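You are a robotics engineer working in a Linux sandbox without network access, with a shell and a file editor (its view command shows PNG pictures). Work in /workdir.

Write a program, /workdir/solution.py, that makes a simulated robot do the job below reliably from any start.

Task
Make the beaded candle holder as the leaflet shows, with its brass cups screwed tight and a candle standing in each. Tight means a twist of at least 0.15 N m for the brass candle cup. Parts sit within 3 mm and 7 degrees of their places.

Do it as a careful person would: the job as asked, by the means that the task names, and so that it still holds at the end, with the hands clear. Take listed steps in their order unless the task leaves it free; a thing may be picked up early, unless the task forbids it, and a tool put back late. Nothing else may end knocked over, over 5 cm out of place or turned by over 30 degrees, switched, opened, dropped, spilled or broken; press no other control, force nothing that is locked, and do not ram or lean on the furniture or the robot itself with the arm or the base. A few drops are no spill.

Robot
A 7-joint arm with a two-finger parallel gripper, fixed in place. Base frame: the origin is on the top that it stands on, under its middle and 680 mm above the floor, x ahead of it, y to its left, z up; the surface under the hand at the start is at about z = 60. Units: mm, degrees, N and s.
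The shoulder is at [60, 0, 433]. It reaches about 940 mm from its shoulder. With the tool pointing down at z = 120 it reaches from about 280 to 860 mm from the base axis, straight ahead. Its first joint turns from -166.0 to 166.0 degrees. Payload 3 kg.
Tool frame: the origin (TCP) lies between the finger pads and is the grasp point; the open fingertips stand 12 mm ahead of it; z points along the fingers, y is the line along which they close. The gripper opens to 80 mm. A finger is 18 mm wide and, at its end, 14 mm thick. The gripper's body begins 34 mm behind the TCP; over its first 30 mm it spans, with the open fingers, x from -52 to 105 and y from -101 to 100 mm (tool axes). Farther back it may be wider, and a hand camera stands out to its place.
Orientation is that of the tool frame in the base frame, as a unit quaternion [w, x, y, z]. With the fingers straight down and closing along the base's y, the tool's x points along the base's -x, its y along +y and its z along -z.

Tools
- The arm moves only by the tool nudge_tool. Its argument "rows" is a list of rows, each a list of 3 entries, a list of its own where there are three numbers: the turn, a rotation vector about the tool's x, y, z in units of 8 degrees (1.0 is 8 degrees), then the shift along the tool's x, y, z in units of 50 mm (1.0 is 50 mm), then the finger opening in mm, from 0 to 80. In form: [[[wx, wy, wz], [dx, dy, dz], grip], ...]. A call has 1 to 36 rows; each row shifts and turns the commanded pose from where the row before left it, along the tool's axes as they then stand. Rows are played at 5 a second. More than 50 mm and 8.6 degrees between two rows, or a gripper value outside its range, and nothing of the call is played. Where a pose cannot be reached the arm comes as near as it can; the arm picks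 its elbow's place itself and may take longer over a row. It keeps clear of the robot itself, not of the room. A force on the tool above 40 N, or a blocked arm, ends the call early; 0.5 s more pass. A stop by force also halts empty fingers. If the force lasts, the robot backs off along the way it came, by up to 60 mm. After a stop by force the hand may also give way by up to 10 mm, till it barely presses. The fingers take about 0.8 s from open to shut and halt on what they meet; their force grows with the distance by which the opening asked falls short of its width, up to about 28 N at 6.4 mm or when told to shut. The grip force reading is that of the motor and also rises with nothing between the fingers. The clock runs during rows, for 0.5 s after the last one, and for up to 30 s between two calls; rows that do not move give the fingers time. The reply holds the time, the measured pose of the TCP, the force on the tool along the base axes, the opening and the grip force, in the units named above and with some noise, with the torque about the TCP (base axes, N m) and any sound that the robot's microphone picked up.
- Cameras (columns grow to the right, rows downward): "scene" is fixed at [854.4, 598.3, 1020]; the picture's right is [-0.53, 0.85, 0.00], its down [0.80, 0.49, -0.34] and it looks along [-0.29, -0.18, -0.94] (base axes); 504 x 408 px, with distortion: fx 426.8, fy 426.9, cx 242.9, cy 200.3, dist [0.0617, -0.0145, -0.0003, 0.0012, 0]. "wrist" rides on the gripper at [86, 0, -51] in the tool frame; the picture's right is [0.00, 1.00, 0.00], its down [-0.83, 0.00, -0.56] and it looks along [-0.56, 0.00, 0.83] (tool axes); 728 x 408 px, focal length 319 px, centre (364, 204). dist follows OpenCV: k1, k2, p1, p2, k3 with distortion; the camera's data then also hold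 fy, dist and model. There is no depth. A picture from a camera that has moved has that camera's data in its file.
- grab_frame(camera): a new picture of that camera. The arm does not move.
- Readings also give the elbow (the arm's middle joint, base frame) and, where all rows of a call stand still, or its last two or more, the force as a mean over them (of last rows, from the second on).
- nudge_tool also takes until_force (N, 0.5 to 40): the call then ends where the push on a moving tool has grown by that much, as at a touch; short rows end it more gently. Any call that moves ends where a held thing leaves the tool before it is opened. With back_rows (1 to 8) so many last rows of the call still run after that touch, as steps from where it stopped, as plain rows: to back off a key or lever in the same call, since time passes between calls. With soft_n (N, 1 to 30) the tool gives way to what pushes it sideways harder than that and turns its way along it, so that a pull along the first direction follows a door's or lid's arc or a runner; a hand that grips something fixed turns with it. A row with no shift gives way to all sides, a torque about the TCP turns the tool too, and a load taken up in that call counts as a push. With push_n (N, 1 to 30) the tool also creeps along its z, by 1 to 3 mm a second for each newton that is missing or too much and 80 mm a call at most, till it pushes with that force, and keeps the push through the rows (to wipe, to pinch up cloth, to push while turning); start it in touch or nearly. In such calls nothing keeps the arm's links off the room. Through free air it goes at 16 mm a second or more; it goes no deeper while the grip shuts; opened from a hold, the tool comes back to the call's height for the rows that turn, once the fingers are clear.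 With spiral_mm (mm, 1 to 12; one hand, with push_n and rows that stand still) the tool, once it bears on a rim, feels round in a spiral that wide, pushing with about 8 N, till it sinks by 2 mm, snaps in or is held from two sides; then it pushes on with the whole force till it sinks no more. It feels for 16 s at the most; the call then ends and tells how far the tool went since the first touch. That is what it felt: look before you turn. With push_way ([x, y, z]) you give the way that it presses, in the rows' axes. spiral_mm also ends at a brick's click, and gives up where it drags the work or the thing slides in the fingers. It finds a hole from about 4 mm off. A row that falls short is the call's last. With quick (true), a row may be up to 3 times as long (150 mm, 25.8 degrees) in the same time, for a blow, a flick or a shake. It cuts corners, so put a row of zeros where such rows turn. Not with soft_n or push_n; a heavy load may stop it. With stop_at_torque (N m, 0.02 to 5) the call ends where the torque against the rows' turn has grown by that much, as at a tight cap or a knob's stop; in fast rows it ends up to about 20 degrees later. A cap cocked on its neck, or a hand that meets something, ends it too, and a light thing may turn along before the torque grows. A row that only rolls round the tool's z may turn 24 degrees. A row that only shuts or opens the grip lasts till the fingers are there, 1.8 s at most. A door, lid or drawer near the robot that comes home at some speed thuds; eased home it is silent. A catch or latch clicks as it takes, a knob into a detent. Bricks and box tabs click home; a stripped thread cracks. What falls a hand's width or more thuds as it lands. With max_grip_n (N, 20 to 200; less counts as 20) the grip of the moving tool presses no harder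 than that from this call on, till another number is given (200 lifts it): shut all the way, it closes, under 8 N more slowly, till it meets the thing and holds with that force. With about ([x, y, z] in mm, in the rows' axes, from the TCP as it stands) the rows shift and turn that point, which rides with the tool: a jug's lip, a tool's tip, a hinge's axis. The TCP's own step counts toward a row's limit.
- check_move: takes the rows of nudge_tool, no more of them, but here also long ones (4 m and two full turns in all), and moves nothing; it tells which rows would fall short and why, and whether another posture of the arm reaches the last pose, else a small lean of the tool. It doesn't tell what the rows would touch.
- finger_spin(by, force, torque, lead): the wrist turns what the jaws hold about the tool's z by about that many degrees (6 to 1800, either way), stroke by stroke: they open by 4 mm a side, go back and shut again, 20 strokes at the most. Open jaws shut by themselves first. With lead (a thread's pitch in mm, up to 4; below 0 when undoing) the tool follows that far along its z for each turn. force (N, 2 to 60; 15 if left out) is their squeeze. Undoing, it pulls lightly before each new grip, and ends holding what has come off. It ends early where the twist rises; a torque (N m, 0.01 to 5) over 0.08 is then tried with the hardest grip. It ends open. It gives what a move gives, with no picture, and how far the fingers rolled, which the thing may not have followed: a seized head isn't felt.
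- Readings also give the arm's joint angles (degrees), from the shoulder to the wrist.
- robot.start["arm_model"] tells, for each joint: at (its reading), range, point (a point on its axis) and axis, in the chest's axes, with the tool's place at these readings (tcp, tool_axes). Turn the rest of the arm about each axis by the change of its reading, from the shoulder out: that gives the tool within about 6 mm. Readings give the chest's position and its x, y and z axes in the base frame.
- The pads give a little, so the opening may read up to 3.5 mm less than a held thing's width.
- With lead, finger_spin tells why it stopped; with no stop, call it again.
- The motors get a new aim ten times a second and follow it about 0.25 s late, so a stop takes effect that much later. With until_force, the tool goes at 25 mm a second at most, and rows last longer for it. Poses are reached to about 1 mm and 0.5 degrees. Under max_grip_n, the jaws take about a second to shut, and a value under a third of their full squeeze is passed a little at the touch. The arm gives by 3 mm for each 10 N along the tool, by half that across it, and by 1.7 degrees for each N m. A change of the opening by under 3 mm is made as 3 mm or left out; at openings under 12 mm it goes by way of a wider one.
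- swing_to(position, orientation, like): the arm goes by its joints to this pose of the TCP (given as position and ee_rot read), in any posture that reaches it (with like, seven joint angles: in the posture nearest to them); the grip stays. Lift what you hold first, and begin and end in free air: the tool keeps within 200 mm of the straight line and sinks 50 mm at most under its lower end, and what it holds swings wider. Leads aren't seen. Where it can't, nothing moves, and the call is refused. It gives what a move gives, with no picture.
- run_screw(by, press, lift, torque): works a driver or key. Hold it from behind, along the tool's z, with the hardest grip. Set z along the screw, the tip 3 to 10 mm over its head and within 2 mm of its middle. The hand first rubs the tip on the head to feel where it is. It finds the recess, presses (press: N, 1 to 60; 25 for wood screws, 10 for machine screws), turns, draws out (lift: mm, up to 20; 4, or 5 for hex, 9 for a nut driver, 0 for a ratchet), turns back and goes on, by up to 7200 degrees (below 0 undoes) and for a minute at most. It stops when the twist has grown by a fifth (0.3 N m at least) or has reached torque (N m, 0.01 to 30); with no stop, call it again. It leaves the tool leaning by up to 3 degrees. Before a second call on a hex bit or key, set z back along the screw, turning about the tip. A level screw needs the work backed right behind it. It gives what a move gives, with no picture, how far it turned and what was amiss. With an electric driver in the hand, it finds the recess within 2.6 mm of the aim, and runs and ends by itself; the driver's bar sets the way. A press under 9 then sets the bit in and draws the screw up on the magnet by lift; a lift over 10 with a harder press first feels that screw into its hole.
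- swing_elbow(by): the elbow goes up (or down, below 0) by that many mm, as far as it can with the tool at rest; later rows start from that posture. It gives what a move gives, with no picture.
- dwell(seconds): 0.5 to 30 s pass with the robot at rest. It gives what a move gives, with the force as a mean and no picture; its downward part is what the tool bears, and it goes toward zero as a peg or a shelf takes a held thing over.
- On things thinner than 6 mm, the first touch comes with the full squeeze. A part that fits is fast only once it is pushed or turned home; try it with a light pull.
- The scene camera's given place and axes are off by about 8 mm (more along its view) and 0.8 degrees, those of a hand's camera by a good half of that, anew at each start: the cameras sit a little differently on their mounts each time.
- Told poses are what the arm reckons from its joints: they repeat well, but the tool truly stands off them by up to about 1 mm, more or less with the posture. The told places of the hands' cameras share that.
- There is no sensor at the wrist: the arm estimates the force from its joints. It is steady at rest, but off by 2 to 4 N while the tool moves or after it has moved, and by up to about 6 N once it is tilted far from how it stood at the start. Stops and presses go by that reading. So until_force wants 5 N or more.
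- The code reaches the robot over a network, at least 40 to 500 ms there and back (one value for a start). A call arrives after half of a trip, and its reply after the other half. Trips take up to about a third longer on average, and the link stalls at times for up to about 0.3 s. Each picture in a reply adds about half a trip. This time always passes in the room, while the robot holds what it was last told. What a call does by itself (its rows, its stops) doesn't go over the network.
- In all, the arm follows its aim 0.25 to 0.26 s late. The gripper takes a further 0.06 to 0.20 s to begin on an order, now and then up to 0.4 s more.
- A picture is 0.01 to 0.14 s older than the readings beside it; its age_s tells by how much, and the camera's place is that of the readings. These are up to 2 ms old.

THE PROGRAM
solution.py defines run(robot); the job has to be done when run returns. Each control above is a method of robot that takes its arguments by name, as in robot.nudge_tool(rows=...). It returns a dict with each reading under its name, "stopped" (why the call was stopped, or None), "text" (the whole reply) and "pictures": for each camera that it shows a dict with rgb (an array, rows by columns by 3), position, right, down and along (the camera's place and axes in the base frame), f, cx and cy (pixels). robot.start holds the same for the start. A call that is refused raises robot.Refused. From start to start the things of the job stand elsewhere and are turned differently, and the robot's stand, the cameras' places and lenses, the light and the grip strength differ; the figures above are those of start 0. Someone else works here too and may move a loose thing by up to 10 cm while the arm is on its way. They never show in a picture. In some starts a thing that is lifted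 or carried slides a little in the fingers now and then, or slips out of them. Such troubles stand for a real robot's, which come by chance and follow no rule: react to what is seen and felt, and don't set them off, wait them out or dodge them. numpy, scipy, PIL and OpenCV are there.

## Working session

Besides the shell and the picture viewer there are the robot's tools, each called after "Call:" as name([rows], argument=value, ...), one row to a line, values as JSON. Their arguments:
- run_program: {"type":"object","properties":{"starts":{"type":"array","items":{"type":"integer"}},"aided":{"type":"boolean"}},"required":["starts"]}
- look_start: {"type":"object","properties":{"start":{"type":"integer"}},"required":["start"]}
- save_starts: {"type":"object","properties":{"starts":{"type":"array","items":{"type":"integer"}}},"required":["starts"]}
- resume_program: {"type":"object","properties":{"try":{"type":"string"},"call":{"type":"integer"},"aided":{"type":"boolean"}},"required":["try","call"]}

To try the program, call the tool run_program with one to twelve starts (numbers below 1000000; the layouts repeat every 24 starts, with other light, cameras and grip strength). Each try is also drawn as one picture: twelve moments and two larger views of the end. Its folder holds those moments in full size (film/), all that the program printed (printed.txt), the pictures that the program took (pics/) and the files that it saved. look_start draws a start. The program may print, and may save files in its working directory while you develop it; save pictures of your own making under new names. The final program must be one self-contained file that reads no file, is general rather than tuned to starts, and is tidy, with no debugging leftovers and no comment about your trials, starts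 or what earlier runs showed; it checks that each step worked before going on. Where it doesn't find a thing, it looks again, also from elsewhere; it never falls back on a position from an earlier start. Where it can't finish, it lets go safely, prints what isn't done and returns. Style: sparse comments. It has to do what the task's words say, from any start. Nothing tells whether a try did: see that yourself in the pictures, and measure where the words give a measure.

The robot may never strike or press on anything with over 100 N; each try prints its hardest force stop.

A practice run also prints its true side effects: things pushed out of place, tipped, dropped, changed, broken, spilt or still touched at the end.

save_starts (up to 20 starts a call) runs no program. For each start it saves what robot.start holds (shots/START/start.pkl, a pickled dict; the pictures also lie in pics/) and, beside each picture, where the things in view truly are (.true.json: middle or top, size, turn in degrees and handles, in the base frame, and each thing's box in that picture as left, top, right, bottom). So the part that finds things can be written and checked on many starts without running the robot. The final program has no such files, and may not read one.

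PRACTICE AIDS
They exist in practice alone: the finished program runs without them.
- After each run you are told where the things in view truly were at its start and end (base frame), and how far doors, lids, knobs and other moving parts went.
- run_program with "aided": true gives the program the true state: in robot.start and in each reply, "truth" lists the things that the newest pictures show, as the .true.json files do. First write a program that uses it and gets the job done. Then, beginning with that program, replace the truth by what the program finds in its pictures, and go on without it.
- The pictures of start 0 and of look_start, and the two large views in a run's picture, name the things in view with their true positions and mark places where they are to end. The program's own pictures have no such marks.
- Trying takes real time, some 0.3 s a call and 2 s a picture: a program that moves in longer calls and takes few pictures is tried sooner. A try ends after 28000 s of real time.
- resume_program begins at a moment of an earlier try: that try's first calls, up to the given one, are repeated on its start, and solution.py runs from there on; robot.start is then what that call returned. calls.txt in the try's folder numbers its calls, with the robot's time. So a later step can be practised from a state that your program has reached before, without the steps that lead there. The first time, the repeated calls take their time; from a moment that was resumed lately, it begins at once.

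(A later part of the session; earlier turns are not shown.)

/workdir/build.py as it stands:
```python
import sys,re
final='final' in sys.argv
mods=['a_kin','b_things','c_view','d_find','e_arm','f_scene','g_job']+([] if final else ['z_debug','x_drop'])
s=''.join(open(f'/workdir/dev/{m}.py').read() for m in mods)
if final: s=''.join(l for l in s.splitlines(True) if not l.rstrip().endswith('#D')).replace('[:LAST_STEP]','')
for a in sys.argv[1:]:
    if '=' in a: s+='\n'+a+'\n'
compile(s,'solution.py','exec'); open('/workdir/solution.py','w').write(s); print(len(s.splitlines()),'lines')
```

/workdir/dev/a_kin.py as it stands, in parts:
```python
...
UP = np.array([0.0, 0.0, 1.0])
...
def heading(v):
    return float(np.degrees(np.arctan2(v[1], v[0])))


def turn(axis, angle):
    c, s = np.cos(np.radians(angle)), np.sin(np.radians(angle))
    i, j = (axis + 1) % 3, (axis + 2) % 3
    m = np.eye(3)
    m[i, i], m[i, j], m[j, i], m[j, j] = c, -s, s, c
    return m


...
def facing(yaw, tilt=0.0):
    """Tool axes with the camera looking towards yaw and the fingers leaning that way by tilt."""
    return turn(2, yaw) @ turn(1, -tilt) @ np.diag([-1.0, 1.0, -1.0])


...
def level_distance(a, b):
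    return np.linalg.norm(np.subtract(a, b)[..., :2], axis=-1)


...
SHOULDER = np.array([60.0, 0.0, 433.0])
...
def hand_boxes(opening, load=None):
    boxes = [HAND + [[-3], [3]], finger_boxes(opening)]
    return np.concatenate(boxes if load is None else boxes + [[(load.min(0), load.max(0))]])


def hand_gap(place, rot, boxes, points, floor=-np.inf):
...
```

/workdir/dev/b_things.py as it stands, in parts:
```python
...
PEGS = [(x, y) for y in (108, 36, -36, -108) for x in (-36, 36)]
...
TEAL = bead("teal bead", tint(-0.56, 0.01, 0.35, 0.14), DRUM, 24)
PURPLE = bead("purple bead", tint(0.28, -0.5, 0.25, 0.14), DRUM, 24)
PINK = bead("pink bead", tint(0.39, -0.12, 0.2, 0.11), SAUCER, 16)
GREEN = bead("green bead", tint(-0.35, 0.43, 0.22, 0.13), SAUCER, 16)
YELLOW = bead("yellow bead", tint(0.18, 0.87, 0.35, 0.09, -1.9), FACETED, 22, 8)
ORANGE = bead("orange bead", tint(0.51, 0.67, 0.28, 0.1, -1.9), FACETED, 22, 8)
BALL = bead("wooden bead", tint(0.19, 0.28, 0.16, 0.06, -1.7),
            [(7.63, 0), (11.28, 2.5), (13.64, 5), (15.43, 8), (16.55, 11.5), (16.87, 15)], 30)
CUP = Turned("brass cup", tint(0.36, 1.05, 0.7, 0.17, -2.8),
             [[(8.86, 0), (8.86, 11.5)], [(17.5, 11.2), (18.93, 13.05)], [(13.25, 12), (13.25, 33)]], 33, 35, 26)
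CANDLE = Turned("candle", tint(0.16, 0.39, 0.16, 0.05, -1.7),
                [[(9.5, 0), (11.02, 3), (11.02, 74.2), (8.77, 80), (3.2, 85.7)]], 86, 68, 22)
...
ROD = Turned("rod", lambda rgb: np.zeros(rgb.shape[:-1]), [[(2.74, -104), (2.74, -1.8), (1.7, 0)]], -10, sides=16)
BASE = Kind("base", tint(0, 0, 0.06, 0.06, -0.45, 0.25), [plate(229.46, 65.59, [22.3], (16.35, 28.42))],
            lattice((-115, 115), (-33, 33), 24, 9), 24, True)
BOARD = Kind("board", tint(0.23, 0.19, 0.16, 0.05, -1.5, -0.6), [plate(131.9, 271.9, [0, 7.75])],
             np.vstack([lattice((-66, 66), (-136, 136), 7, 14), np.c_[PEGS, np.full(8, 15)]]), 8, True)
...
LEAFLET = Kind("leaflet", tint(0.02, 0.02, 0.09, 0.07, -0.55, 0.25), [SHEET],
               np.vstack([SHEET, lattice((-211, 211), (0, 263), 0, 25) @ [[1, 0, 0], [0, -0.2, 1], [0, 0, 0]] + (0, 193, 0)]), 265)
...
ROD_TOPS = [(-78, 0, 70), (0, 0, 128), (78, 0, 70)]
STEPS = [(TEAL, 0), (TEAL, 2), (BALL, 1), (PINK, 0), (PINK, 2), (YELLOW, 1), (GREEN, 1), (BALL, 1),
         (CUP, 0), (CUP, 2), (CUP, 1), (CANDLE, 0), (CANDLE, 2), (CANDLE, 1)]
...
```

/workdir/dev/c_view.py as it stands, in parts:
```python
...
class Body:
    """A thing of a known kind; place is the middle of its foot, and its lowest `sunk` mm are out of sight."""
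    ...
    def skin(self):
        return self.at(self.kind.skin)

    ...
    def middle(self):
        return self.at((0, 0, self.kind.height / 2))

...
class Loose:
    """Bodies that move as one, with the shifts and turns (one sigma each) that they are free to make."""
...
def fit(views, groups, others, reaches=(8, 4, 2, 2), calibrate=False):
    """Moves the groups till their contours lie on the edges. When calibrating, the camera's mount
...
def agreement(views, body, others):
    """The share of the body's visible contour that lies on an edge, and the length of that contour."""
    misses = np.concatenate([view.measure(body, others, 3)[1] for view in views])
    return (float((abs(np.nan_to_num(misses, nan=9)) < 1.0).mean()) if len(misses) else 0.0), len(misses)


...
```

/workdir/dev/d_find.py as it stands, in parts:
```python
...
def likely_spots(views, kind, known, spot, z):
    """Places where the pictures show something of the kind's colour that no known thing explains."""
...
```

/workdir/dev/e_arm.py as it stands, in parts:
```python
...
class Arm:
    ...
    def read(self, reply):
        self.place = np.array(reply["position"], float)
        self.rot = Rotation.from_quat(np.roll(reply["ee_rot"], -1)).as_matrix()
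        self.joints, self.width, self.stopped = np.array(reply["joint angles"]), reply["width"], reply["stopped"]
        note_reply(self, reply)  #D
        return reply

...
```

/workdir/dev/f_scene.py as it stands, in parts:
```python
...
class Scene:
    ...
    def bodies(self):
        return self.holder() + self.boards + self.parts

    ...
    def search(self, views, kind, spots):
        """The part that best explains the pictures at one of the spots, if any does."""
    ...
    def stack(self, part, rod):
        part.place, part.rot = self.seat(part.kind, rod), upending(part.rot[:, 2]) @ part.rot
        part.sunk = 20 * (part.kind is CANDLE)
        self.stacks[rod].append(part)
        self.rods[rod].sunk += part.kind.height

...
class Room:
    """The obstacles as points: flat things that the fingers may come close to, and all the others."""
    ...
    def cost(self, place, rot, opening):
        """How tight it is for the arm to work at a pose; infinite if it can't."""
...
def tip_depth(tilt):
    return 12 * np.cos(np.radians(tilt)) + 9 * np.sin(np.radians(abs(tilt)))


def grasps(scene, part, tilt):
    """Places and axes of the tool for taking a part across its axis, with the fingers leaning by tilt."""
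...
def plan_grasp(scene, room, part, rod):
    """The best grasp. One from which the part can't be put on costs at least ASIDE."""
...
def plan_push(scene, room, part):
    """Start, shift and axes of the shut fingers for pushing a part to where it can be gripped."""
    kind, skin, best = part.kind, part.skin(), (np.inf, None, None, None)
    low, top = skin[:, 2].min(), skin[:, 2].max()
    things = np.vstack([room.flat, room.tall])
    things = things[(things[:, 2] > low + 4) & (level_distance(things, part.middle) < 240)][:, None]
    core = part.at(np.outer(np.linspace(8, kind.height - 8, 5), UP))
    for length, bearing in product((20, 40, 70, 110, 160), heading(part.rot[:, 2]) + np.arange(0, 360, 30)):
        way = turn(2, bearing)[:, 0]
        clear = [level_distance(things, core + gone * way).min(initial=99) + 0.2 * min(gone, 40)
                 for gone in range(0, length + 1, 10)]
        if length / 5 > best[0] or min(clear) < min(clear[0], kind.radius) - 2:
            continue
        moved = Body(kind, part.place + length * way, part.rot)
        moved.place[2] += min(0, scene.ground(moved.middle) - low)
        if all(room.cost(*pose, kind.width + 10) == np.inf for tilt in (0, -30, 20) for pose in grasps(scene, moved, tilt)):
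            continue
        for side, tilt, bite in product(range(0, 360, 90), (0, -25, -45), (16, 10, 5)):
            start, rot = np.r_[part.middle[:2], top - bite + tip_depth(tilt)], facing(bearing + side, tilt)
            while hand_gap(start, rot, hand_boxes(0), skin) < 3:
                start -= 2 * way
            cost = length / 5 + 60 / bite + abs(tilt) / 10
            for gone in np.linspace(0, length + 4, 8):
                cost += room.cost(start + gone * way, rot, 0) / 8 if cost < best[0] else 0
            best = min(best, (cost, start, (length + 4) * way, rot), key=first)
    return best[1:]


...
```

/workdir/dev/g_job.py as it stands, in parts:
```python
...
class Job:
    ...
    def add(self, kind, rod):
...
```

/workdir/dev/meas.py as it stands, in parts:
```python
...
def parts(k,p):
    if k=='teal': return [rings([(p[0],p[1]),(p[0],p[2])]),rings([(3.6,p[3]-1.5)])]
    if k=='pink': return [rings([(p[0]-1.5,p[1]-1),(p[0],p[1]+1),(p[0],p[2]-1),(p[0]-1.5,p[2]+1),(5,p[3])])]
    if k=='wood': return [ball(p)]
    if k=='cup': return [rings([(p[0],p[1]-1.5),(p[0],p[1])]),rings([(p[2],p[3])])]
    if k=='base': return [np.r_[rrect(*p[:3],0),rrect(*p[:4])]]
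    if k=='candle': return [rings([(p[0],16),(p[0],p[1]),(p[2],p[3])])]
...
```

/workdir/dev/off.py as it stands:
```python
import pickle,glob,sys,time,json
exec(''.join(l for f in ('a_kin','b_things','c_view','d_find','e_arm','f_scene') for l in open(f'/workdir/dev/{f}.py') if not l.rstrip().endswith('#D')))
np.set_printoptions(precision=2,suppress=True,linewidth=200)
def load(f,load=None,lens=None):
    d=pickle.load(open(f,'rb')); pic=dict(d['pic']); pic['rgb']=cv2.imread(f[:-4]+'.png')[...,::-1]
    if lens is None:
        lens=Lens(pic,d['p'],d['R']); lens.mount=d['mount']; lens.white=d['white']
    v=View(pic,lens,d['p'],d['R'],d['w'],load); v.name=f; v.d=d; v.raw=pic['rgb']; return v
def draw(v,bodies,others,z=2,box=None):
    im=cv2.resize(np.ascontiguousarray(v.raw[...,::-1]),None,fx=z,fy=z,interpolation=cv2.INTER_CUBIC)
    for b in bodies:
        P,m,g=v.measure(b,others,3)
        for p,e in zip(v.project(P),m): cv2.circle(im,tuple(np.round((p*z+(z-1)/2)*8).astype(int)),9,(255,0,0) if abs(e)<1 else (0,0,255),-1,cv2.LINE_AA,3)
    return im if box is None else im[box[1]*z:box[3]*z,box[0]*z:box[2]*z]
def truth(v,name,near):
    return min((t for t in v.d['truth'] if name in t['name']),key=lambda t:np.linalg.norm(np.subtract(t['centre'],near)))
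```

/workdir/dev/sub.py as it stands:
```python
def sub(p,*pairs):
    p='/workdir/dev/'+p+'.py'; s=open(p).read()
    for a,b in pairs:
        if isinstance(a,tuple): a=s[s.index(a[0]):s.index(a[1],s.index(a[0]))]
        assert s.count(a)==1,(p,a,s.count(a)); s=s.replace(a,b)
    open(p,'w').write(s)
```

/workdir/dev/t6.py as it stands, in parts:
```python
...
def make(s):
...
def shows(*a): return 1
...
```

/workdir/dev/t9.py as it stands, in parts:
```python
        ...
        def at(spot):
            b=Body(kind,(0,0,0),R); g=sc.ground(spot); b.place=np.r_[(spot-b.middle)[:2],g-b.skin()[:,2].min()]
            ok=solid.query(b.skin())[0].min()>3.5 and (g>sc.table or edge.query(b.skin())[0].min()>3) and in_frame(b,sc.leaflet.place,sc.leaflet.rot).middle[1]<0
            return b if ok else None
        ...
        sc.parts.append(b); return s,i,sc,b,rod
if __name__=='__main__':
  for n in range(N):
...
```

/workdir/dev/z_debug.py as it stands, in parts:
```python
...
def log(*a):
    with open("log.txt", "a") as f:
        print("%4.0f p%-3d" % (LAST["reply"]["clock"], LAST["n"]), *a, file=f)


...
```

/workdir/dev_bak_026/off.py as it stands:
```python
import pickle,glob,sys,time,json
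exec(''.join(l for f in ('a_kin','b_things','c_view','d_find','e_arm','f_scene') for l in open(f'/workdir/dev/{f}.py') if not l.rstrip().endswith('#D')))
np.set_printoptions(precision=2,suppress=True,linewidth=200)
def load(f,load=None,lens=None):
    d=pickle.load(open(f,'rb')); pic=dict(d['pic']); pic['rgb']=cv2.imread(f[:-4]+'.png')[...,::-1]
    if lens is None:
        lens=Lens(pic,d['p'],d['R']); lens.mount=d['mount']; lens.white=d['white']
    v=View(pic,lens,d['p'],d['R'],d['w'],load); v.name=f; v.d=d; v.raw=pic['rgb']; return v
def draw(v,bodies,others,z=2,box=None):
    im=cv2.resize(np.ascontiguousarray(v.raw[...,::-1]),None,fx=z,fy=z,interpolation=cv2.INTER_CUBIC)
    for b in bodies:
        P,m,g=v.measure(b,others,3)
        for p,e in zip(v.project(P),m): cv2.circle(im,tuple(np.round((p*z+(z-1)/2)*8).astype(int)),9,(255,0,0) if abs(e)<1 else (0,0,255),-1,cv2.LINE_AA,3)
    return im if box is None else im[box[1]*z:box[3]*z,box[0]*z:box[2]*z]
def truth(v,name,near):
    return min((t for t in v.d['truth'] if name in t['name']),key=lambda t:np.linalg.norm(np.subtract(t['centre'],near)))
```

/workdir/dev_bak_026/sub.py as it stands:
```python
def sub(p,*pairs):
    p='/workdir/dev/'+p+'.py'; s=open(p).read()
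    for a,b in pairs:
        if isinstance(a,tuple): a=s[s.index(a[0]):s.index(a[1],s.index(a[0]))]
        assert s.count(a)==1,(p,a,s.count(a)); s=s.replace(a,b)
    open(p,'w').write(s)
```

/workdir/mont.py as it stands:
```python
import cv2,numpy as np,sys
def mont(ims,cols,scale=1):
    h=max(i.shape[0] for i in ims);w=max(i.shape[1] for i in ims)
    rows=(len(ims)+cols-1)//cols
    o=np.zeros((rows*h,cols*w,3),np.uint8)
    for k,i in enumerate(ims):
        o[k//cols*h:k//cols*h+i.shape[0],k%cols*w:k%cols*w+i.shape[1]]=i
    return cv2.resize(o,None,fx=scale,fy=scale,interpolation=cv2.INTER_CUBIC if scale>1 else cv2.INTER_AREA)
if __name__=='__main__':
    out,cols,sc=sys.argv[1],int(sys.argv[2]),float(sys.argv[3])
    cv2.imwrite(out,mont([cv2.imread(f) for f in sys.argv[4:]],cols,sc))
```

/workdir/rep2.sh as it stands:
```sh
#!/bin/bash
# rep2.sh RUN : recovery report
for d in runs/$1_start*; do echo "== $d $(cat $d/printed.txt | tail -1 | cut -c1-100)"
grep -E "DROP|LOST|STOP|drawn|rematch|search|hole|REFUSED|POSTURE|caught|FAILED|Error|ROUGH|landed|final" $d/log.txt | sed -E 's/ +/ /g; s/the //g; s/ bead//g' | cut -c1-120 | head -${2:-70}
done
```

```bash
cd /workdir && cat > /tmp/r.py <<'EOF'
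import sys
sys.argv=['x','3','0','11']
src=open('/workdir/dev/t9.py').read()
exec(src[:src.index("if __name__")])
for n in (14,68,91):
    s,i,pl,R=pickle.load(open(f'/tmp/case{n}.pkl','rb')); sc=make(s)
    def pop(kind):
        p=max((p for p in sc.parts if p.kind is kind),key=lambda p:level_distance(p.place,SHOULDER)); sc.parts.remove(p); return p
    for kind,rod in STEPS[:i]: sc.stack(pop(kind),rod)
    pop(CANDLE); part=Body(CANDLE,pl,R); room=Room(sc); kind=CANDLE; skin=part.skin(); low,top=skin[:,2].min(),skin[:,2].max()
    things = np.vstack([room.flat, room.tall]); things = things[(things[:, 2] > low + 4) & (level_distance(things, part.middle) < 240)][:, None]
    core = part.at(np.outer(np.linspace(8, kind.height - 8, 5), UP))
    for length,db in product((110,160),(0,180)):
        bearing=heading(R[:,2])+db; way=turn(2,bearing)[:,0]
        clear=[level_distance(things, core + gone * way).min(initial=99) + 0.2 * min(gone, 40) for gone in range(0, length + 1, 10)]
        moved=Body(kind, part.place + length * way, part.rot)
        g=min(room.cost(*pose, kind.width + 10) for tilt in (0, -30, 20) for pose in grasps(sc, moved, tilt))
        out=[]
        for side in (90,270):
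          for tilt in (0,-25):
            start, rot = np.r_[part.middle[:2], top - 16 + tip_depth(tilt)], facing(bearing + side, tilt)
            while hand_gap(start, rot, hand_boxes(0), skin) < 3: start -= 2 * way
            out.append((round(float(level_distance(start,part.middle))),np.array([room.cost(start+x*way,rot,0) for x in (0,length/2,length)])))
        print(n,length,db,'clear %.0f %.0f'%(clear[0],min(clear)),'grasp %.0f'%g,out)
EOF
python3 /tmp/r.py | sed 's/array//g'
```

```text
14 110 0 clear 13 13 grasp 0 [(62, ([inf, inf, inf])), (62, ([inf, inf, inf])), (62, ([inf, inf, inf])), (62, ([inf, inf, inf]))]
14 110 180 clear 13 13 grasp inf [(70, ([inf, inf, inf])), (70, ([inf, inf, inf])), (70, ([inf, inf, inf])), (70, ([inf, inf, inf]))]
14 160 0 clear 13 13 grasp 0 [(62, ([inf, inf, inf])), (62, ([inf, inf, inf])), (62, ([inf, inf, inf])), (62, ([inf, inf, inf]))]
14 160 180 clear 13 13 grasp inf [(70, ([inf, inf, inf])), (70, ([inf, inf, 17.])), (70, ([inf, inf, inf])), (70, ([inf, inf, inf]))]
68 110 0 clear 25 10 grasp inf [(62, ([inf, inf, inf])), (62, ([inf, inf, inf])), (62, ([inf, inf, inf])), (62, ([inf, inf, inf]))]
68 110 180 clear 25 25 grasp inf [(70, ([inf, inf, inf])), (70, ([inf, inf, inf])), (70, ([inf, inf, inf])), (70, ([inf, inf, inf]))]
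68 160 0 clear 25 9 grasp inf [(62, ([inf, inf, inf])), (62, ([inf, inf, inf])), (62, ([inf, inf, inf])), (62, ([inf, inf, inf]))]
68 160 180 clear 25 25 grasp 9 [(70, ([inf, inf, inf])), (70, ([inf, inf, inf])), (70, ([inf, inf, inf])), (70, ([inf, inf, inf]))]
91 110 0 clear 15 15 grasp inf [(62, ([inf, inf, inf])), (62, ([inf, inf, inf])), (62, ([inf, inf, inf])), (62, ([inf, inf, inf]))]
91 110 180 clear 15 10 grasp inf [(70, ([inf, inf, inf])), (70, ([inf, inf, inf])), (70, ([inf, inf, inf])), (70, ([inf, inf, inf]))]
91 160 0 clear 15 15 grasp inf [(62, ([inf, inf, inf])), (62, ([inf, inf, inf])), (62, ([inf, inf, inf])), (62, ([inf, inf, inf]))]
91 160 180 clear 15 9 grasp inf [(70, ([inf, inf, inf])), (70, ([inf, inf, inf])), (70, ([inf, inf, inf])), (70, ([inf, inf, inf]))]
```

```bash
cd /workdir && sed -i 's/product(range(0, 360, 90), (0, -25, -45), (16, 10, 5))/product(range(0, 360, 45), (0, 25, -25, -45), (16, 10, 5))/' dev/f_scene.py && python3 dev/t9.py 3 110 11 > /tmp/a.txt 2>&1 & (cd /workdir; sleep 1; python3 dev/t9.py 5 110 11 > /tmp/b.txt 2>&1); wait; cat /tmp/a.txt /tmp/b.txt | cut -c1-130
```

```text
0 19 11 candle [456. 791.  71.] lean 90 r 885 leaflet [ 392. -390.] base [ 392. -213.] board [ 207. -174.]
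  push candle [380. 585.  92.] [-19.  15.   0.] [-218.  -45.] 12s
14 9 12 candle [805. 118.  11.] lean 90 r 754 leaflet [ 260. -290.] base [ 260. -112.] board [ 82. -61.]
23 0 11 candle [583. 421.  95.] lean 90 r 672 leaflet [  51. -217.] base [ 40. -41.] board [-209.   32.]
34 2 11 candle [616. 377.  95.] lean 90 r 672 leaflet [-103. -199.] base [-14. -33.] board [-259.   39.]
40 3 11 candle [980. 235.  11.] lean 90 r 950 leaflet [ 315. -112.] base [385. -45.] board [138.  70.]
65 1 13 candle [621. 261.  35.] lean 90 r 618 leaflet [  76. -148.] base [76. 31.] board [-147.   77.]
  push candle [619. 174.  32.] [-163.  -14.    0.] [-265.   25.] 9s
71 10 11 candle [969. -15.  11.] lean 90 r 909 leaflet [ 421. -347.] base [ 374. -195.] board [  93. -178.]
91 15 12 candle [863. 145.  11.] lean 90 r 816 leaflet [ 248. -235.] base [318. -85.] board [ 85. -84.]
92 16 11 candle [570. 394.  95.] lean 90 r 645 leaflet [  25. -176.] base [ 31. -12.] board [-190.   10.]
93 16 11 candle [696. 723.  71.] lean 90 r 963 leaflet [ 168. -497.] base [ 174. -334.] board [ -24. -301.]
candle {'none': 10, 'aside': 21, 'direct': 27, 'rough': 50, 'push': 2}
5 1 13 candle [904. 337.  11.] lean 90 r 909 leaflet [359. -71.] base [359. 107.] board [146.  57.]
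  push candle [881.  32.  40.] [-18.  15.   0.] [-175.  -25.] 10s
  push candle [848. 229.  40.] [-12.  21.   0.] [-196.  -45.] 6s
41 23 11 candle [569. 257.  35.] lean 90 r 570 leaflet [  24. -151.] base [24. 27.] board [-137.   47.]
46 14 13 candle [957. 102.  11.] lean 90 r 903 leaflet [ 412. -306.] base [362. -78.] board [131.  10.]
47 9 11 candle [499. 232.  35.] lean 90 r 496 leaflet [ -46. -176.] base [-46.   2.] board [-224.   53.]
  push candle [864. 125.  40.] [-23.   6.   0.] [31. 25.] 7s
  push candle [459. 611.  97.] [-8. 43.  0.] [-259.    0.] 7s
candle {'rough': 45, 'direct': 48, 'none': 4, 'aside': 9, 'push': 4}
```

```bash
cd /workdir && cat > /tmp/ed.py <<'EOF'
import sys; sys.path.insert(0,'/workdir/dev')
from sub import sub
sub('g_job',('''        """The farthest part that is easy to take, as it may be in the way of others, or else the easiest."""''',
'''        """A stray part if it can be had; else the farthest that is easy to take, or else the easiest."""'''),
('''        for part in sorted((p for p in scene.parts if p.kind is kind), key=lambda p: -level_distance(p.place, SHOULDER)):
            plans.append((plan_grasp(scene, Room(scene, part), part, rod), part))
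            if plans[-1][0].cost < 2.5:
                break
''','''        parts = [part for part in scene.parts if part.kind is kind]
        for part in sorted(parts, key=lambda part: (not part.strayed, -level_distance(part.place, SHOULDER))):
            plans.append((plan_grasp(scene, Room(scene, part), part, rod), part))
            if plans[-1][0].cost < (np.inf if part.strayed else 2.5):
                break
'''),
("        found.strayed = False\n",""))
sub('x_drop',("place = arm.place + rng.uniform(0.1, 0.75) * (goal - arm.place) + rng.normal(0, 15, 3)","place = arm.place + max(0, rng.uniform(-0.6, 0.5)) * (goal - arm.place) + rng.normal(0, 6, 3)"),
("rng.uniform(60, 130)","rng.uniform(55, 110)"))
EOF
python3 /tmp/ed.py; python3 build.py "_=install_drops(1.0)"; sed -i 's/ROUGH|/ROUGH|PUSH|/; s/|caught//' rep2.sh
```

```text
1613 lines
```

Call:
run_program(starts=[36,38], aided=true)

```text
start 36: the program ran to its end; ended at 1661 s after 1205 calls; force stops 0; side effects: none; picture: runs/033_start36/film.png
truly, at the start (base frame, mm): teal drum bead middle [650.0, -346.0, 80.0], turned 94.0 degrees; pink saucer bead middle [799.0, -408.0, 76.0], turned 94.0 degrees; wooden ball bead middle [722.0, -341.0, 83.0], turned 94.0 degrees; yellow faceted bead middle [584.0, -423.0, 79.0], turned 94.0 degrees; green saucer bead middle [570.0, 9.0, 76.0], turned 97.0 degrees; wooden ball bead middle [656.0, -418.0, 83.0], turned 94.0 degrees; teal drum bead middle [727.0, -413.0, 80.0], turned 94.0 degrees; pink saucer bead middle [794.0, -336.0, 76.0], turned 94.0 degrees; beeswax candle middle [776.0, 107.0, 111.0], turned 97.0 degrees; beeswax candle middle [704.0, 98.0, 111.0], turned 97.0 degrees; beeswax candle middle [633.0,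 89.0, 111.0], turned 97.0 degrees; brass candle cup middle [785.0, 35.0, 85.0], turned 7.0 degrees; brass candle cup middle [713.0, 26.0, 85.0], turned 7.0 degrees; brass candle cup middle [642.0, 18.0, 85.0], turned 7.0 degrees; candle holder leaflet middle [410.0, -158.0, 193.0], turned 89.0 degrees; purple drum bead middle [579.0, -351.0, 80.0], turned 94.0 degrees
truly, at the end (base frame, mm): pink saucer bead middle [670.0, -77.0, 116.0], turned -54.0 degrees; wooden ball bead middle [670.0, -155.0, 99.0], turned 132.0 degrees; green saucer bead middle [670.0, -154.0, 144.0], turned 77.0 degrees; wooden ball bead middle [670.0, -155.0, 167.0], turned -11.0 degrees; teal drum bead middle [670.0, -232.0, 96.0], turned -170.0 degrees; pink saucer bead middle [669.0, -232.0, 116.0], turned 77.0 degrees; beeswax candle middle [670.0, -232.0, 183.0], turned 12.0 degrees; beeswax candle middle [670.0, -77.0, 183.0], turned 73.0 degrees; beeswax candle middle [670.0, -155.0, 241.0], turned 97.0 degrees; brass candle cup middle [670.0, -233.0, 144.0], turned -11.0 degrees; brass candle cup middle [670.0, -77.0, 144.0], turned 56.0 degrees; brass candle cup middle [670.0, -155.0, 202.0], turned 82.0 degrees; terrazzo candle base middle [670.0, -155.0, 124.0], turned 90.0 degrees; candle holder leaflet middle [409.0, -155.0, 193.0], turned 89.0 degrees; candle board middle [673.0, 58.0, 72.0], turned 97.0 degrees; orange faceted bead middle [561.0, 80.0, 79.0], turned 97.0 degrees
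Done: all beads are on, the cups are tight and the candles stand in them.

start 38: the program ran to its end; ended at 3523 s after 1962 calls; force stops 0; side effects: taper on the floor; taper on the floor; picture: runs/033_start38/film.png
truly, at the start (base frame, mm): teal drum bead middle [420.0, 122.0, 20.0], turned -5.0 degrees; pink saucer bead middle [336.0, -15.0, 16.0], turned -5.0 degrees; wooden ball bead middle [414.0, 50.0, 23.0], turned -5.0 degrees; yellow faceted bead middle [355.0, 200.0, 19.0], turned -5.0 degrees; green saucer bead middle [773.0, 161.0, 16.0], turned 13.0 degrees; wooden ball bead middle [348.0, 129.0, 23.0], turned -5.0 degrees; teal drum bead middle [342.0, 57.0, 20.0], turned -5.0 degrees; pink saucer bead middle [407.0, -21.0, 16.0], turned -5.0 degrees; beeswax candle middle [891.0, -34.0, 51.0], turned 13.0 degrees; beeswax candle middle [875.0, 36.0, 51.0], turned 13.0 degrees; beeswax candle middle [859.0, 107.0, 51.0], turned 13.0 degrees; brass candle cup middle [820.0, -50.0, 25.0], turned -77.0 degrees; brass candle cup middle [805.0, 21.0, 25.0], turned -77.0 degrees; brass candle cup middle [789.0, 91.0, 25.0], turned -77.0 degrees
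truly, at the end (base frame, mm): teal drum bead middle [518.0, 180.0, 36.0], turned 161.0 degrees; pink saucer bead middle [673.0, 181.0, 56.0], turned 31.0 degrees; wooden ball bead middle [595.0, 180.0, 39.0], turned 146.0 degrees; yellow faceted bead middle [596.0, 181.0, 65.0], turned -27.0 degrees; green saucer bead middle [596.0, 181.0, 84.0], turned 82.0 degrees; wooden ball bead middle [596.0, 181.0, 107.0], turned -38.0 degrees; teal drum bead middle [674.0, 181.0, 36.0], turned 102.0 degrees; pink saucer bead middle [518.0, 181.0, 56.0], turned -127.0 degrees; beeswax candle middle [518.0, 181.0, 123.0], turned -122.0 degrees; beeswax candle middle [1778.0, 14.0, -729.0], turned 163.0 degrees; brass candle cup middle [518.0, 181.0, 84.0], turned -69.0 degrees; brass candle cup middle [674.0, 181.0, 84.0], turned -92.0 degrees; brass candle cup middle [596.0, 181.0, 142.0], turned 69.0 degrees
Stopped: no candle was found. Not done: candle on rod 3, candle on rod 2
```

```bash
cd /workdir && ./rep2.sh 033 200 | grep -vE "slipped out|search .* best (0\.[7-9]|1\.)|hole 0.[3-9]" | awk '/no candle was/{c++} c<2{print}' | cut -c1-110
```

```text
== runs/033_start36 Done: all beads are on, the cups are tight and the candles stand in them.
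 80 p12 DROP teal [ 701.1 -333.2 166. ]
 174 p22 DROP teal [ 635.6 -203.2 167.9]
 285 p32 DROP wooden [ 748.5 -337.6 147.6]
 329 p38 search wooden 1 best 0.69 [ 774.1 -486.4 73.3] [ 0. 0. 10.] true [-0.1 -0.6 1.7] tilt 180
 329 p38 hole 1.12 [ 0.6 0.2 10. ]
 329 p38 choose cost 141.5 ROUGH
 342 p39 STOP stopped in row 7: arm was blocked (upper arm on something outside); commanded pose is now measur
 343 p39 LOST wooden was not caught
 384 p45 hole 1.16 [ 0.2 0.3 10. ]
 384 p45 choose cost 152.7 ROUGH
 398 p46 LOST wooden was not caught
 438 p52 search wooden 1 best 0.68 [ 774. -486.2 72.9] [ 0. 0. 10.] true [ 0. -0.8 2.1] tilt 180
 438 p52 hole 1.06 [ 0. 0. 10.]
 438 p52 choose cost 167.7 ROUGH
 456 p53 LOST arm fell short (None)
 505 p59 DROP pink [ 723. -276.4 142. ]
 597 p69 DROP pink [ 805.9 -406.9 138.3]
 696 p79 DROP yellow [ 600.3 -441.6 116.6]
 766 p86 LOST yellow was not caught
 863 p96 DROP green [566.3 63.2 150.2]
 951 p106 DROP wooden [ 677.6 -385. 126.7]
 995 p112 hole 1.15 [ 0. 0. 10.]
1035 p116 DROP brass cup [773.9 48. 162.3]
1081 p122 choose cost 126.5 ROUGH
1107 p123 LOST brass cup had to be put down
1207 p133 DROP brass cup [711. 25.1 146.8]
1297 p143 DROP brass cup [625.3 41. 163. ]
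1386 p153 DROP candle [744.7 89.7 214.6]
1477 p163 DROP candle [721.5 70.4 216.8]
1565 p173 DROP candle [627.5 67.4 192.1]
1661 p185 final teal None
1661 p185 final pink None
1661 p185 final wooden None
1661 p185 final yellow None
1661 p185 final wooden None
1661 p185 final teal None
1661 p185 final pink None
== runs/033_start38 Stopped: no candle was found. Not done: candle on rod 3, candle on rod 2
 89 p12 DROP teal [462. 145.4 99.4]
 211 p22 DROP teal [510.9 106.6 138.9]
 261 p28 choose cost 107.5 ROUGH
 292 p29 LOST teal had to be put down
 401 p39 DROP wooden [452.4 87.9 90.2]
 511 p49 DROP pink [413.3 22.3 55.4]
 614 p59 DROP pink [382.4 -11.5 90.8]
 721 p69 DROP yellow [366.8 175.8 84.6]
 783 p75 choose cost 105.2 ROUGH
 809 p76 LOST yellow had to be put down
 912 p86 DROP green [758.7 165.4 57.1]
1022 p96 DROP wooden [419.5 155.2 96.7]
1050 p99 hole 0.00 [-7.1 -3.2 6.3]
1064 p100 POSTURE [33.9, 14.4, -5.5, 158.6, -9.7, -8.8, -122.7] [ 27.9 14.7 8.4 157.8 25.2 -9.3 -150.8]
1066 p100 POSTURE [53.2, 17.9, -38.8, 152.3, -79.9, -9.5, -42.3] [ 29.3 16. 11.7 155.7 65. -11.8 -166.2]
1102 p102 hole 0.00 [-0.8 9.8 1.8]
1102 p102 choose cost 107.0 ROUGH
1135 p103 LOST wooden had to be put down
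1155 p106 search wooden 10 best 0.45 None None None
1186 p109 search wooden 10 best 0.45 None None None
1216 p112 search wooden 10 best 0.45 None None None
1246 p115 search wooden 10 best 0.46 [598.5 9.2 13.5] [ 0. 0. 10.] true [ 8.5 -11.2 2.5] tilt 84
1246 p115 hole 0.16 [5.1 5. 7. ]
1275 p118 search wooden 1 best 0.45 None None None
1275 p118 LOST wooden is not in its place
1304 p121 search wooden 10 best 0.45 None None None
1334 p124 search wooden 10 best 0.55 [605.8 -0.4 16.5] [ 0. 0. 10.] true [ 1.2 -1.6 -0.5] tilt 84
1334 p124 hole 0.00 [1.3 9.8 1.8]
1362 p127 hole 0.11 [0.6 9.9 1.3]
1421 p131 DROP brass cup [791.5 -7.1 106.5]
1539 p141 DROP brass cup [771.6 61.4 112. ]
1659 p151 DROP brass cup [808.1 106.7 103.4]
1725 p157 search brass cup 1 best 0.67 [798.6 100.3 23.7] [-0.3 -0.3 10. ] true [-0.6 -0.3 1.3] tilt 0
1774 p161 DROP candle [892.3 -24.7 155. ]
1798 p164 search candle 10 best 0.45 None None None
1831 p167 search candle 10 best 0.45 None None None
1864 p170 search candle 10 best 0.45 None None None
1896 p173 search candle 10 best 0.45 None None None
1931 p176 search candle 10 best 0.45 None None None
1990 p180 DROP candle [860.4 151.4 136.8]
2013 p183 search candle 10 best 0.45 None None None
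2013 p183 search candle 10 best 0.45 None None None
2046 p186 search candle 10 best 0.45 None None None
2046 p186 search candle 10 best 0.45 None None None
2080 p189 search candle 10 best 0.45 None None None
2080 p189 search candle 10 best 0.45 None None None
2112 p192 search candle 10 best 0.45 None None None
2112 p192 search candle 10 best 0.45 None None None
2150 p195 search candle 10 best 0.45 None None None
2150 p195 search candle 10 best 0.45 None None None
```

View /workdir/runs/033_start38/film.png

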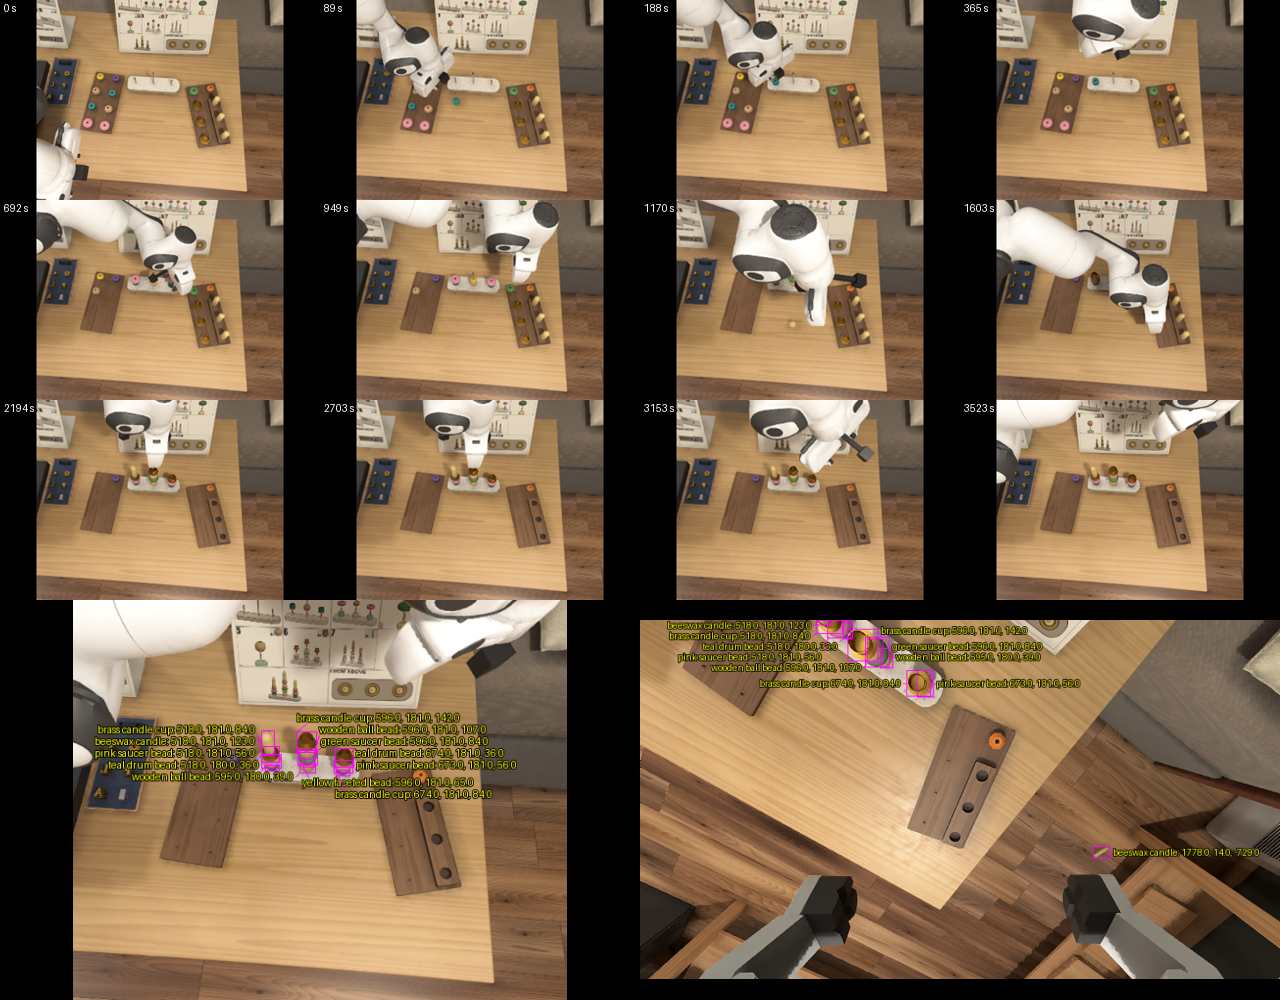

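```bash
cd /workdir && python3 mont.py v/m.png 3 0.75 runs/033_start38/v10[4-6].png runs/033_start38/v12[5-7].png
```

```text
(no output)
```

View /workdir/v/m.png

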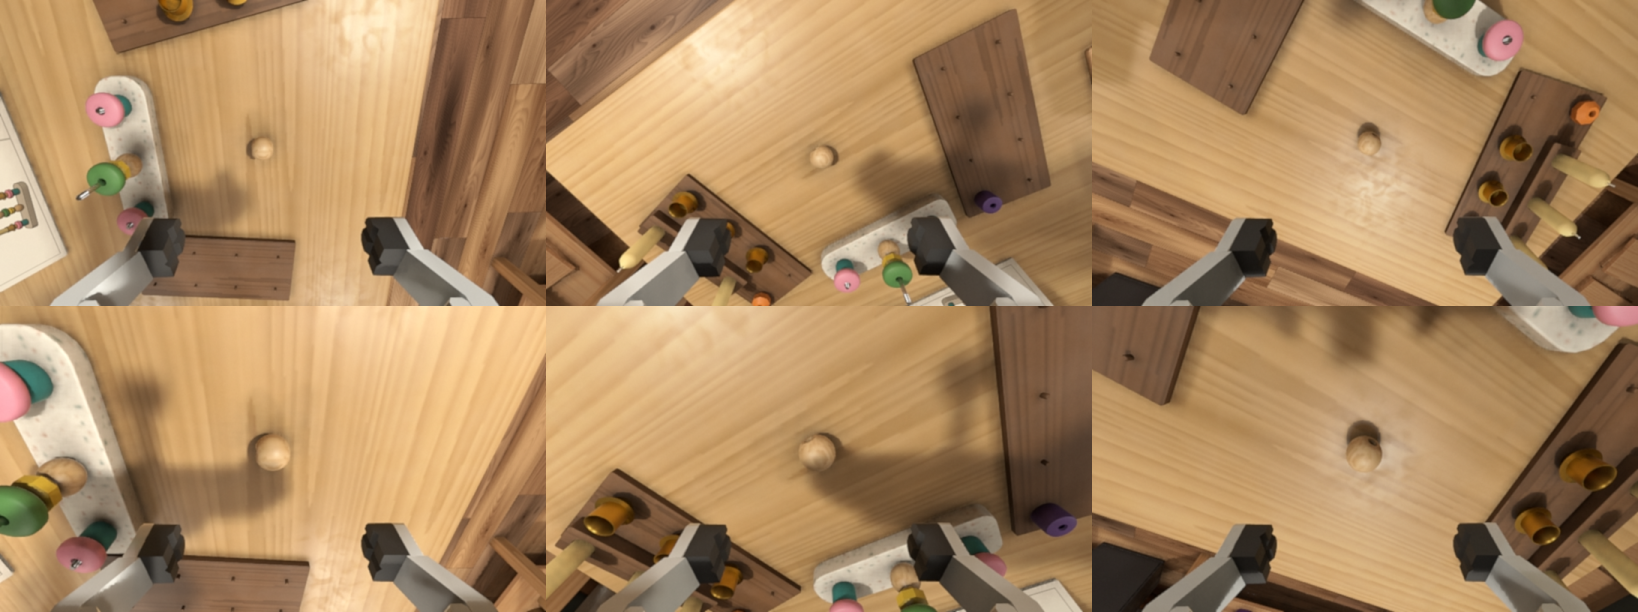

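```bash
cd /workdir && cat > dev/t10.py <<'EOF'
exec(open('/workdir/dev/off.py').read())
import re
np.set_printoptions(precision=1)
NAMES={'teal':TEAL,'purple':PURPLE,'pink':PINK,'green':GREEN,'yellow':YELLOW,'orange':ORANGE,'wooden':BALL,'brass':CUP,'beeswax':CANDLE}
def cases(word,pats=('027_*','033_*')):
    for d in sorted(sum((glob.glob('/workdir/runs/'+p) for p in pats),[])):
        done=set()
        for l in open(d+'/log.txt'):
            m=re.search(r'p(\d+) +search (\w+)',l)
            if m and m[2]==word and m[1] not in done:
                done.add(m[1]); n=int(m[1]); yield d,n
def setup(d,n,word):
    v0=load(d+'/v%03d.pkl'%n); views=[load(d+'/v%03d.pkl'%k,lens=v0.lens) for k in (n-2,n-1)]+[v0]
    T={}
    for k in range(n-2,n+1):
        for t in pickle.load(open(d+'/v%03d.pkl'%k,'rb'))['truth']: T[t['name'],tuple(np.round(np.array(t['centre'])/8))]=t
    T=list(T.values()); sc=Scene.__new__(Scene); off=np.array([.7,.5,.8])
    old=sum((pickle.load(open(d+'/v%03d.pkl'%k,'rb'))['truth'] for k in range(1,n+1)),[])[::-1]
    pick=lambda s:next(t for t in old if s in t['name'])
    sc.table=(0 if pick('terrazzo')['centre'][2]<100 else 60)-off[2]
    flat=lambda K,t:Body(K,np.r_[(t['centre']-off)[:2],sc.table],turn(2,t['yaw']))
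    sc.base=flat(BASE,pick('terrazzo')); sc.boards=[flat(BOARD,pick(s)) for s in ('bead board','candle board')]
    f=pick('leaflet'); R=turn(2,f['yaw']); sc.leaflet=Body(LEAFLET,np.r_[f['centre'][:2],sc.table]-R@(0,96.5,0),R)
    sc.rods=[Body(ROD,sc.base.at(top)) for top in ROD_TOPS]; sc.stacks=[[],[],[]]; sc.parts=[]; stray=[]
    pegs=np.array([b.at((x,y,0)) for b in sc.boards for x,y in PEGS]+[r.place for r in sc.rods])
    for t in T:
        K=NAMES.get(t['name'].split()[0])
        if K is None: continue
        c=t['centre']-off
        if level_distance(pegs,c).min()>6 or 20<t['tilt']<160:
            if K is NAMES[word]: stray.append(t); continue
        sc.parts.append(Body(K,c-(0,0,K.height/2)))
    return sc,views,stray
if __name__=='__main__':
  word=sys.argv[1]; K=NAMES[word]
  for d,n in cases('candle' if word=='beeswax' else word):
    sc,views,stray=setup(d,n,word)
    if not stray or stray[0]['centre'][2]<-100: continue
    c=stray[0]['centre']-np.array([.7,.5,.8]); t0=time.time()
    spots=likely_spots(views,K,sc.bodies()+[sc.leaflet],c+(30,20,0),sc.table+20); e=level_distance(spots,c)
    b=Body(K,c-(0,0,K.height/2)); fit(views,[Loose([b],np.eye(3))],sc.bodies(),(3,2))
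    f=sc.search(views,K,spots)
    print(d[-11:],n,'px %.0f'%np.mean([5400/np.linalg.norm(v.eye-c) for v in views]),'rank',e.argmin(),'off %.0f'%e.min(),'true shows %.2f'%shows(views,b,sc.bodies()),agreement(views,b,sc.bodies())[1],'| found',f and '%.1f'%np.linalg.norm(f.middle-c),f and 'tilt %.0f/%.0f'%(np.degrees(np.arccos(f.rot[2,2])),stray[0]['tilt']),'%.0fs'%(time.time()-t0),flush=True)
EOF
python3 dev/t10.py wooden
```

```text
027_start28 50 px 15 rank 0 off 15 true shows 0.83 108 | found None None 0s
027_start28 53 px 11 rank 0 off 10 true shows 0.75 73 | found 2.7 tilt 62/60 0s
027_start28 56 px 11 rank 3 off 229 true shows 0.00 0 | found None None 0s
027_start28 59 px 10 rank 2 off 237 true shows 0.00 0 | found None None 0s
027_start28 62 px 9 rank 0 off 21 true shows 0.70 47 | found None None 0s
027_start28 65 px 11 rank 0 off 11 true shows 0.69 72 | found 1.1 tilt 60/60 0s
027_start28 68 px 25 rank 0 off 7 true shows 0.69 159 | found 0.5 tilt 60/60 0s
027_start28 115 px 15 rank 0 off 11 true shows 0.71 105 | found None None 0s
027_start28 118 px 11 rank 0 off 7 true shows 0.71 72 | found 1.1 tilt 63/84 0s
027_start28 121 px 25 rank 1 off 10 true shows 0.71 158 | found 1.4 tilt 86/84 0s
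027_start28 125 px 16 rank 0 off 5 true shows 0.74 103 | found 1.1 tilt 74/96 0s
027_start28 128 px 25 rank 0 off 0 true shows 0.75 157 | found 0.9 tilt 89/96 0s
027_start33 35 px 15 rank 0 off 5 true shows 0.91 112 | found 1.3 tilt 61/64 0s
027_start33 38 px 26 rank 1 off 7 true shows 0.81 165 | found 0.9 tilt 60/64 0s
027_start33 85 px 16 rank 0 off 5 true shows 0.97 105 | found 0.5 tilt 62/60 0s
027_start33 88 px 26 rank 4 off 7 true shows 0.79 165 | found 1.5 tilt 59/60 0s
033_start36 35 px 15 rank 0 off 5 true shows 0.53 108 | found 1.6 tilt 5/180 0s
033_start36 38 px 25 rank 4 off 5 true shows 0.70 158 | found 2.7 tilt 4/180 0s
033_start36 45 px 25 rank 3 off 5 true shows 0.65 157 | found 2.1 tilt 0/180 0s
033_start36 52 px 25 rank 3 off 5 true shows 0.60 158 | found 2.5 tilt 0/180 0s
033_start36 109 px 16 rank 0 off 0 true shows 0.93 105 | found 1.4 tilt 3/180 0s
033_start36 112 px 26 rank 0 off 0 true shows 0.97 162 | found 1.5 tilt 0/180 0s
033_start38 42 px 16 rank 0 off 11 true shows 0.56 100 | found None None 0s
033_start38 45 px 24 rank 0 off 5 true shows 0.75 153 | found 1.8 tilt 2/180 0s
033_start38 99 px 14 rank 2 off 10 true shows 0.59 107 | found 2.2 tilt 51/84 0s
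033_start38 102 px 24 rank 2 off 14 true shows 0.69 153 | found None None 0s
033_start38 106 px 16 rank 0 off 11 true shows 0.65 99 | found 7.5 tilt 60/84 1s
033_start38 109 px 11 rank 0 off 11 true shows 0.54 69 | found 5.8 tilt 61/84 0s
033_start38 112 px 10 rank 0 off 10 true shows 0.67 72 | found 13.1 tilt 43/84 0s
033_start38 115 px 10 rank 0 off 14 true shows 0.69 74 | found None None 0s
033_start38 118 px 24 rank 0 off 11 true shows 0.49 154 | found None None 0s
033_start38 121 px 16 rank 0 off 11 true shows 0.67 99 | found None None 0s
033_start38 124 px 11 rank 0 off 11 true shows 0.68 69 | found 4.8 tilt 71/84 0s
033_start38 127 px 24 rank 0 off 11 true shows 0.43 153 | found None None 0s
```

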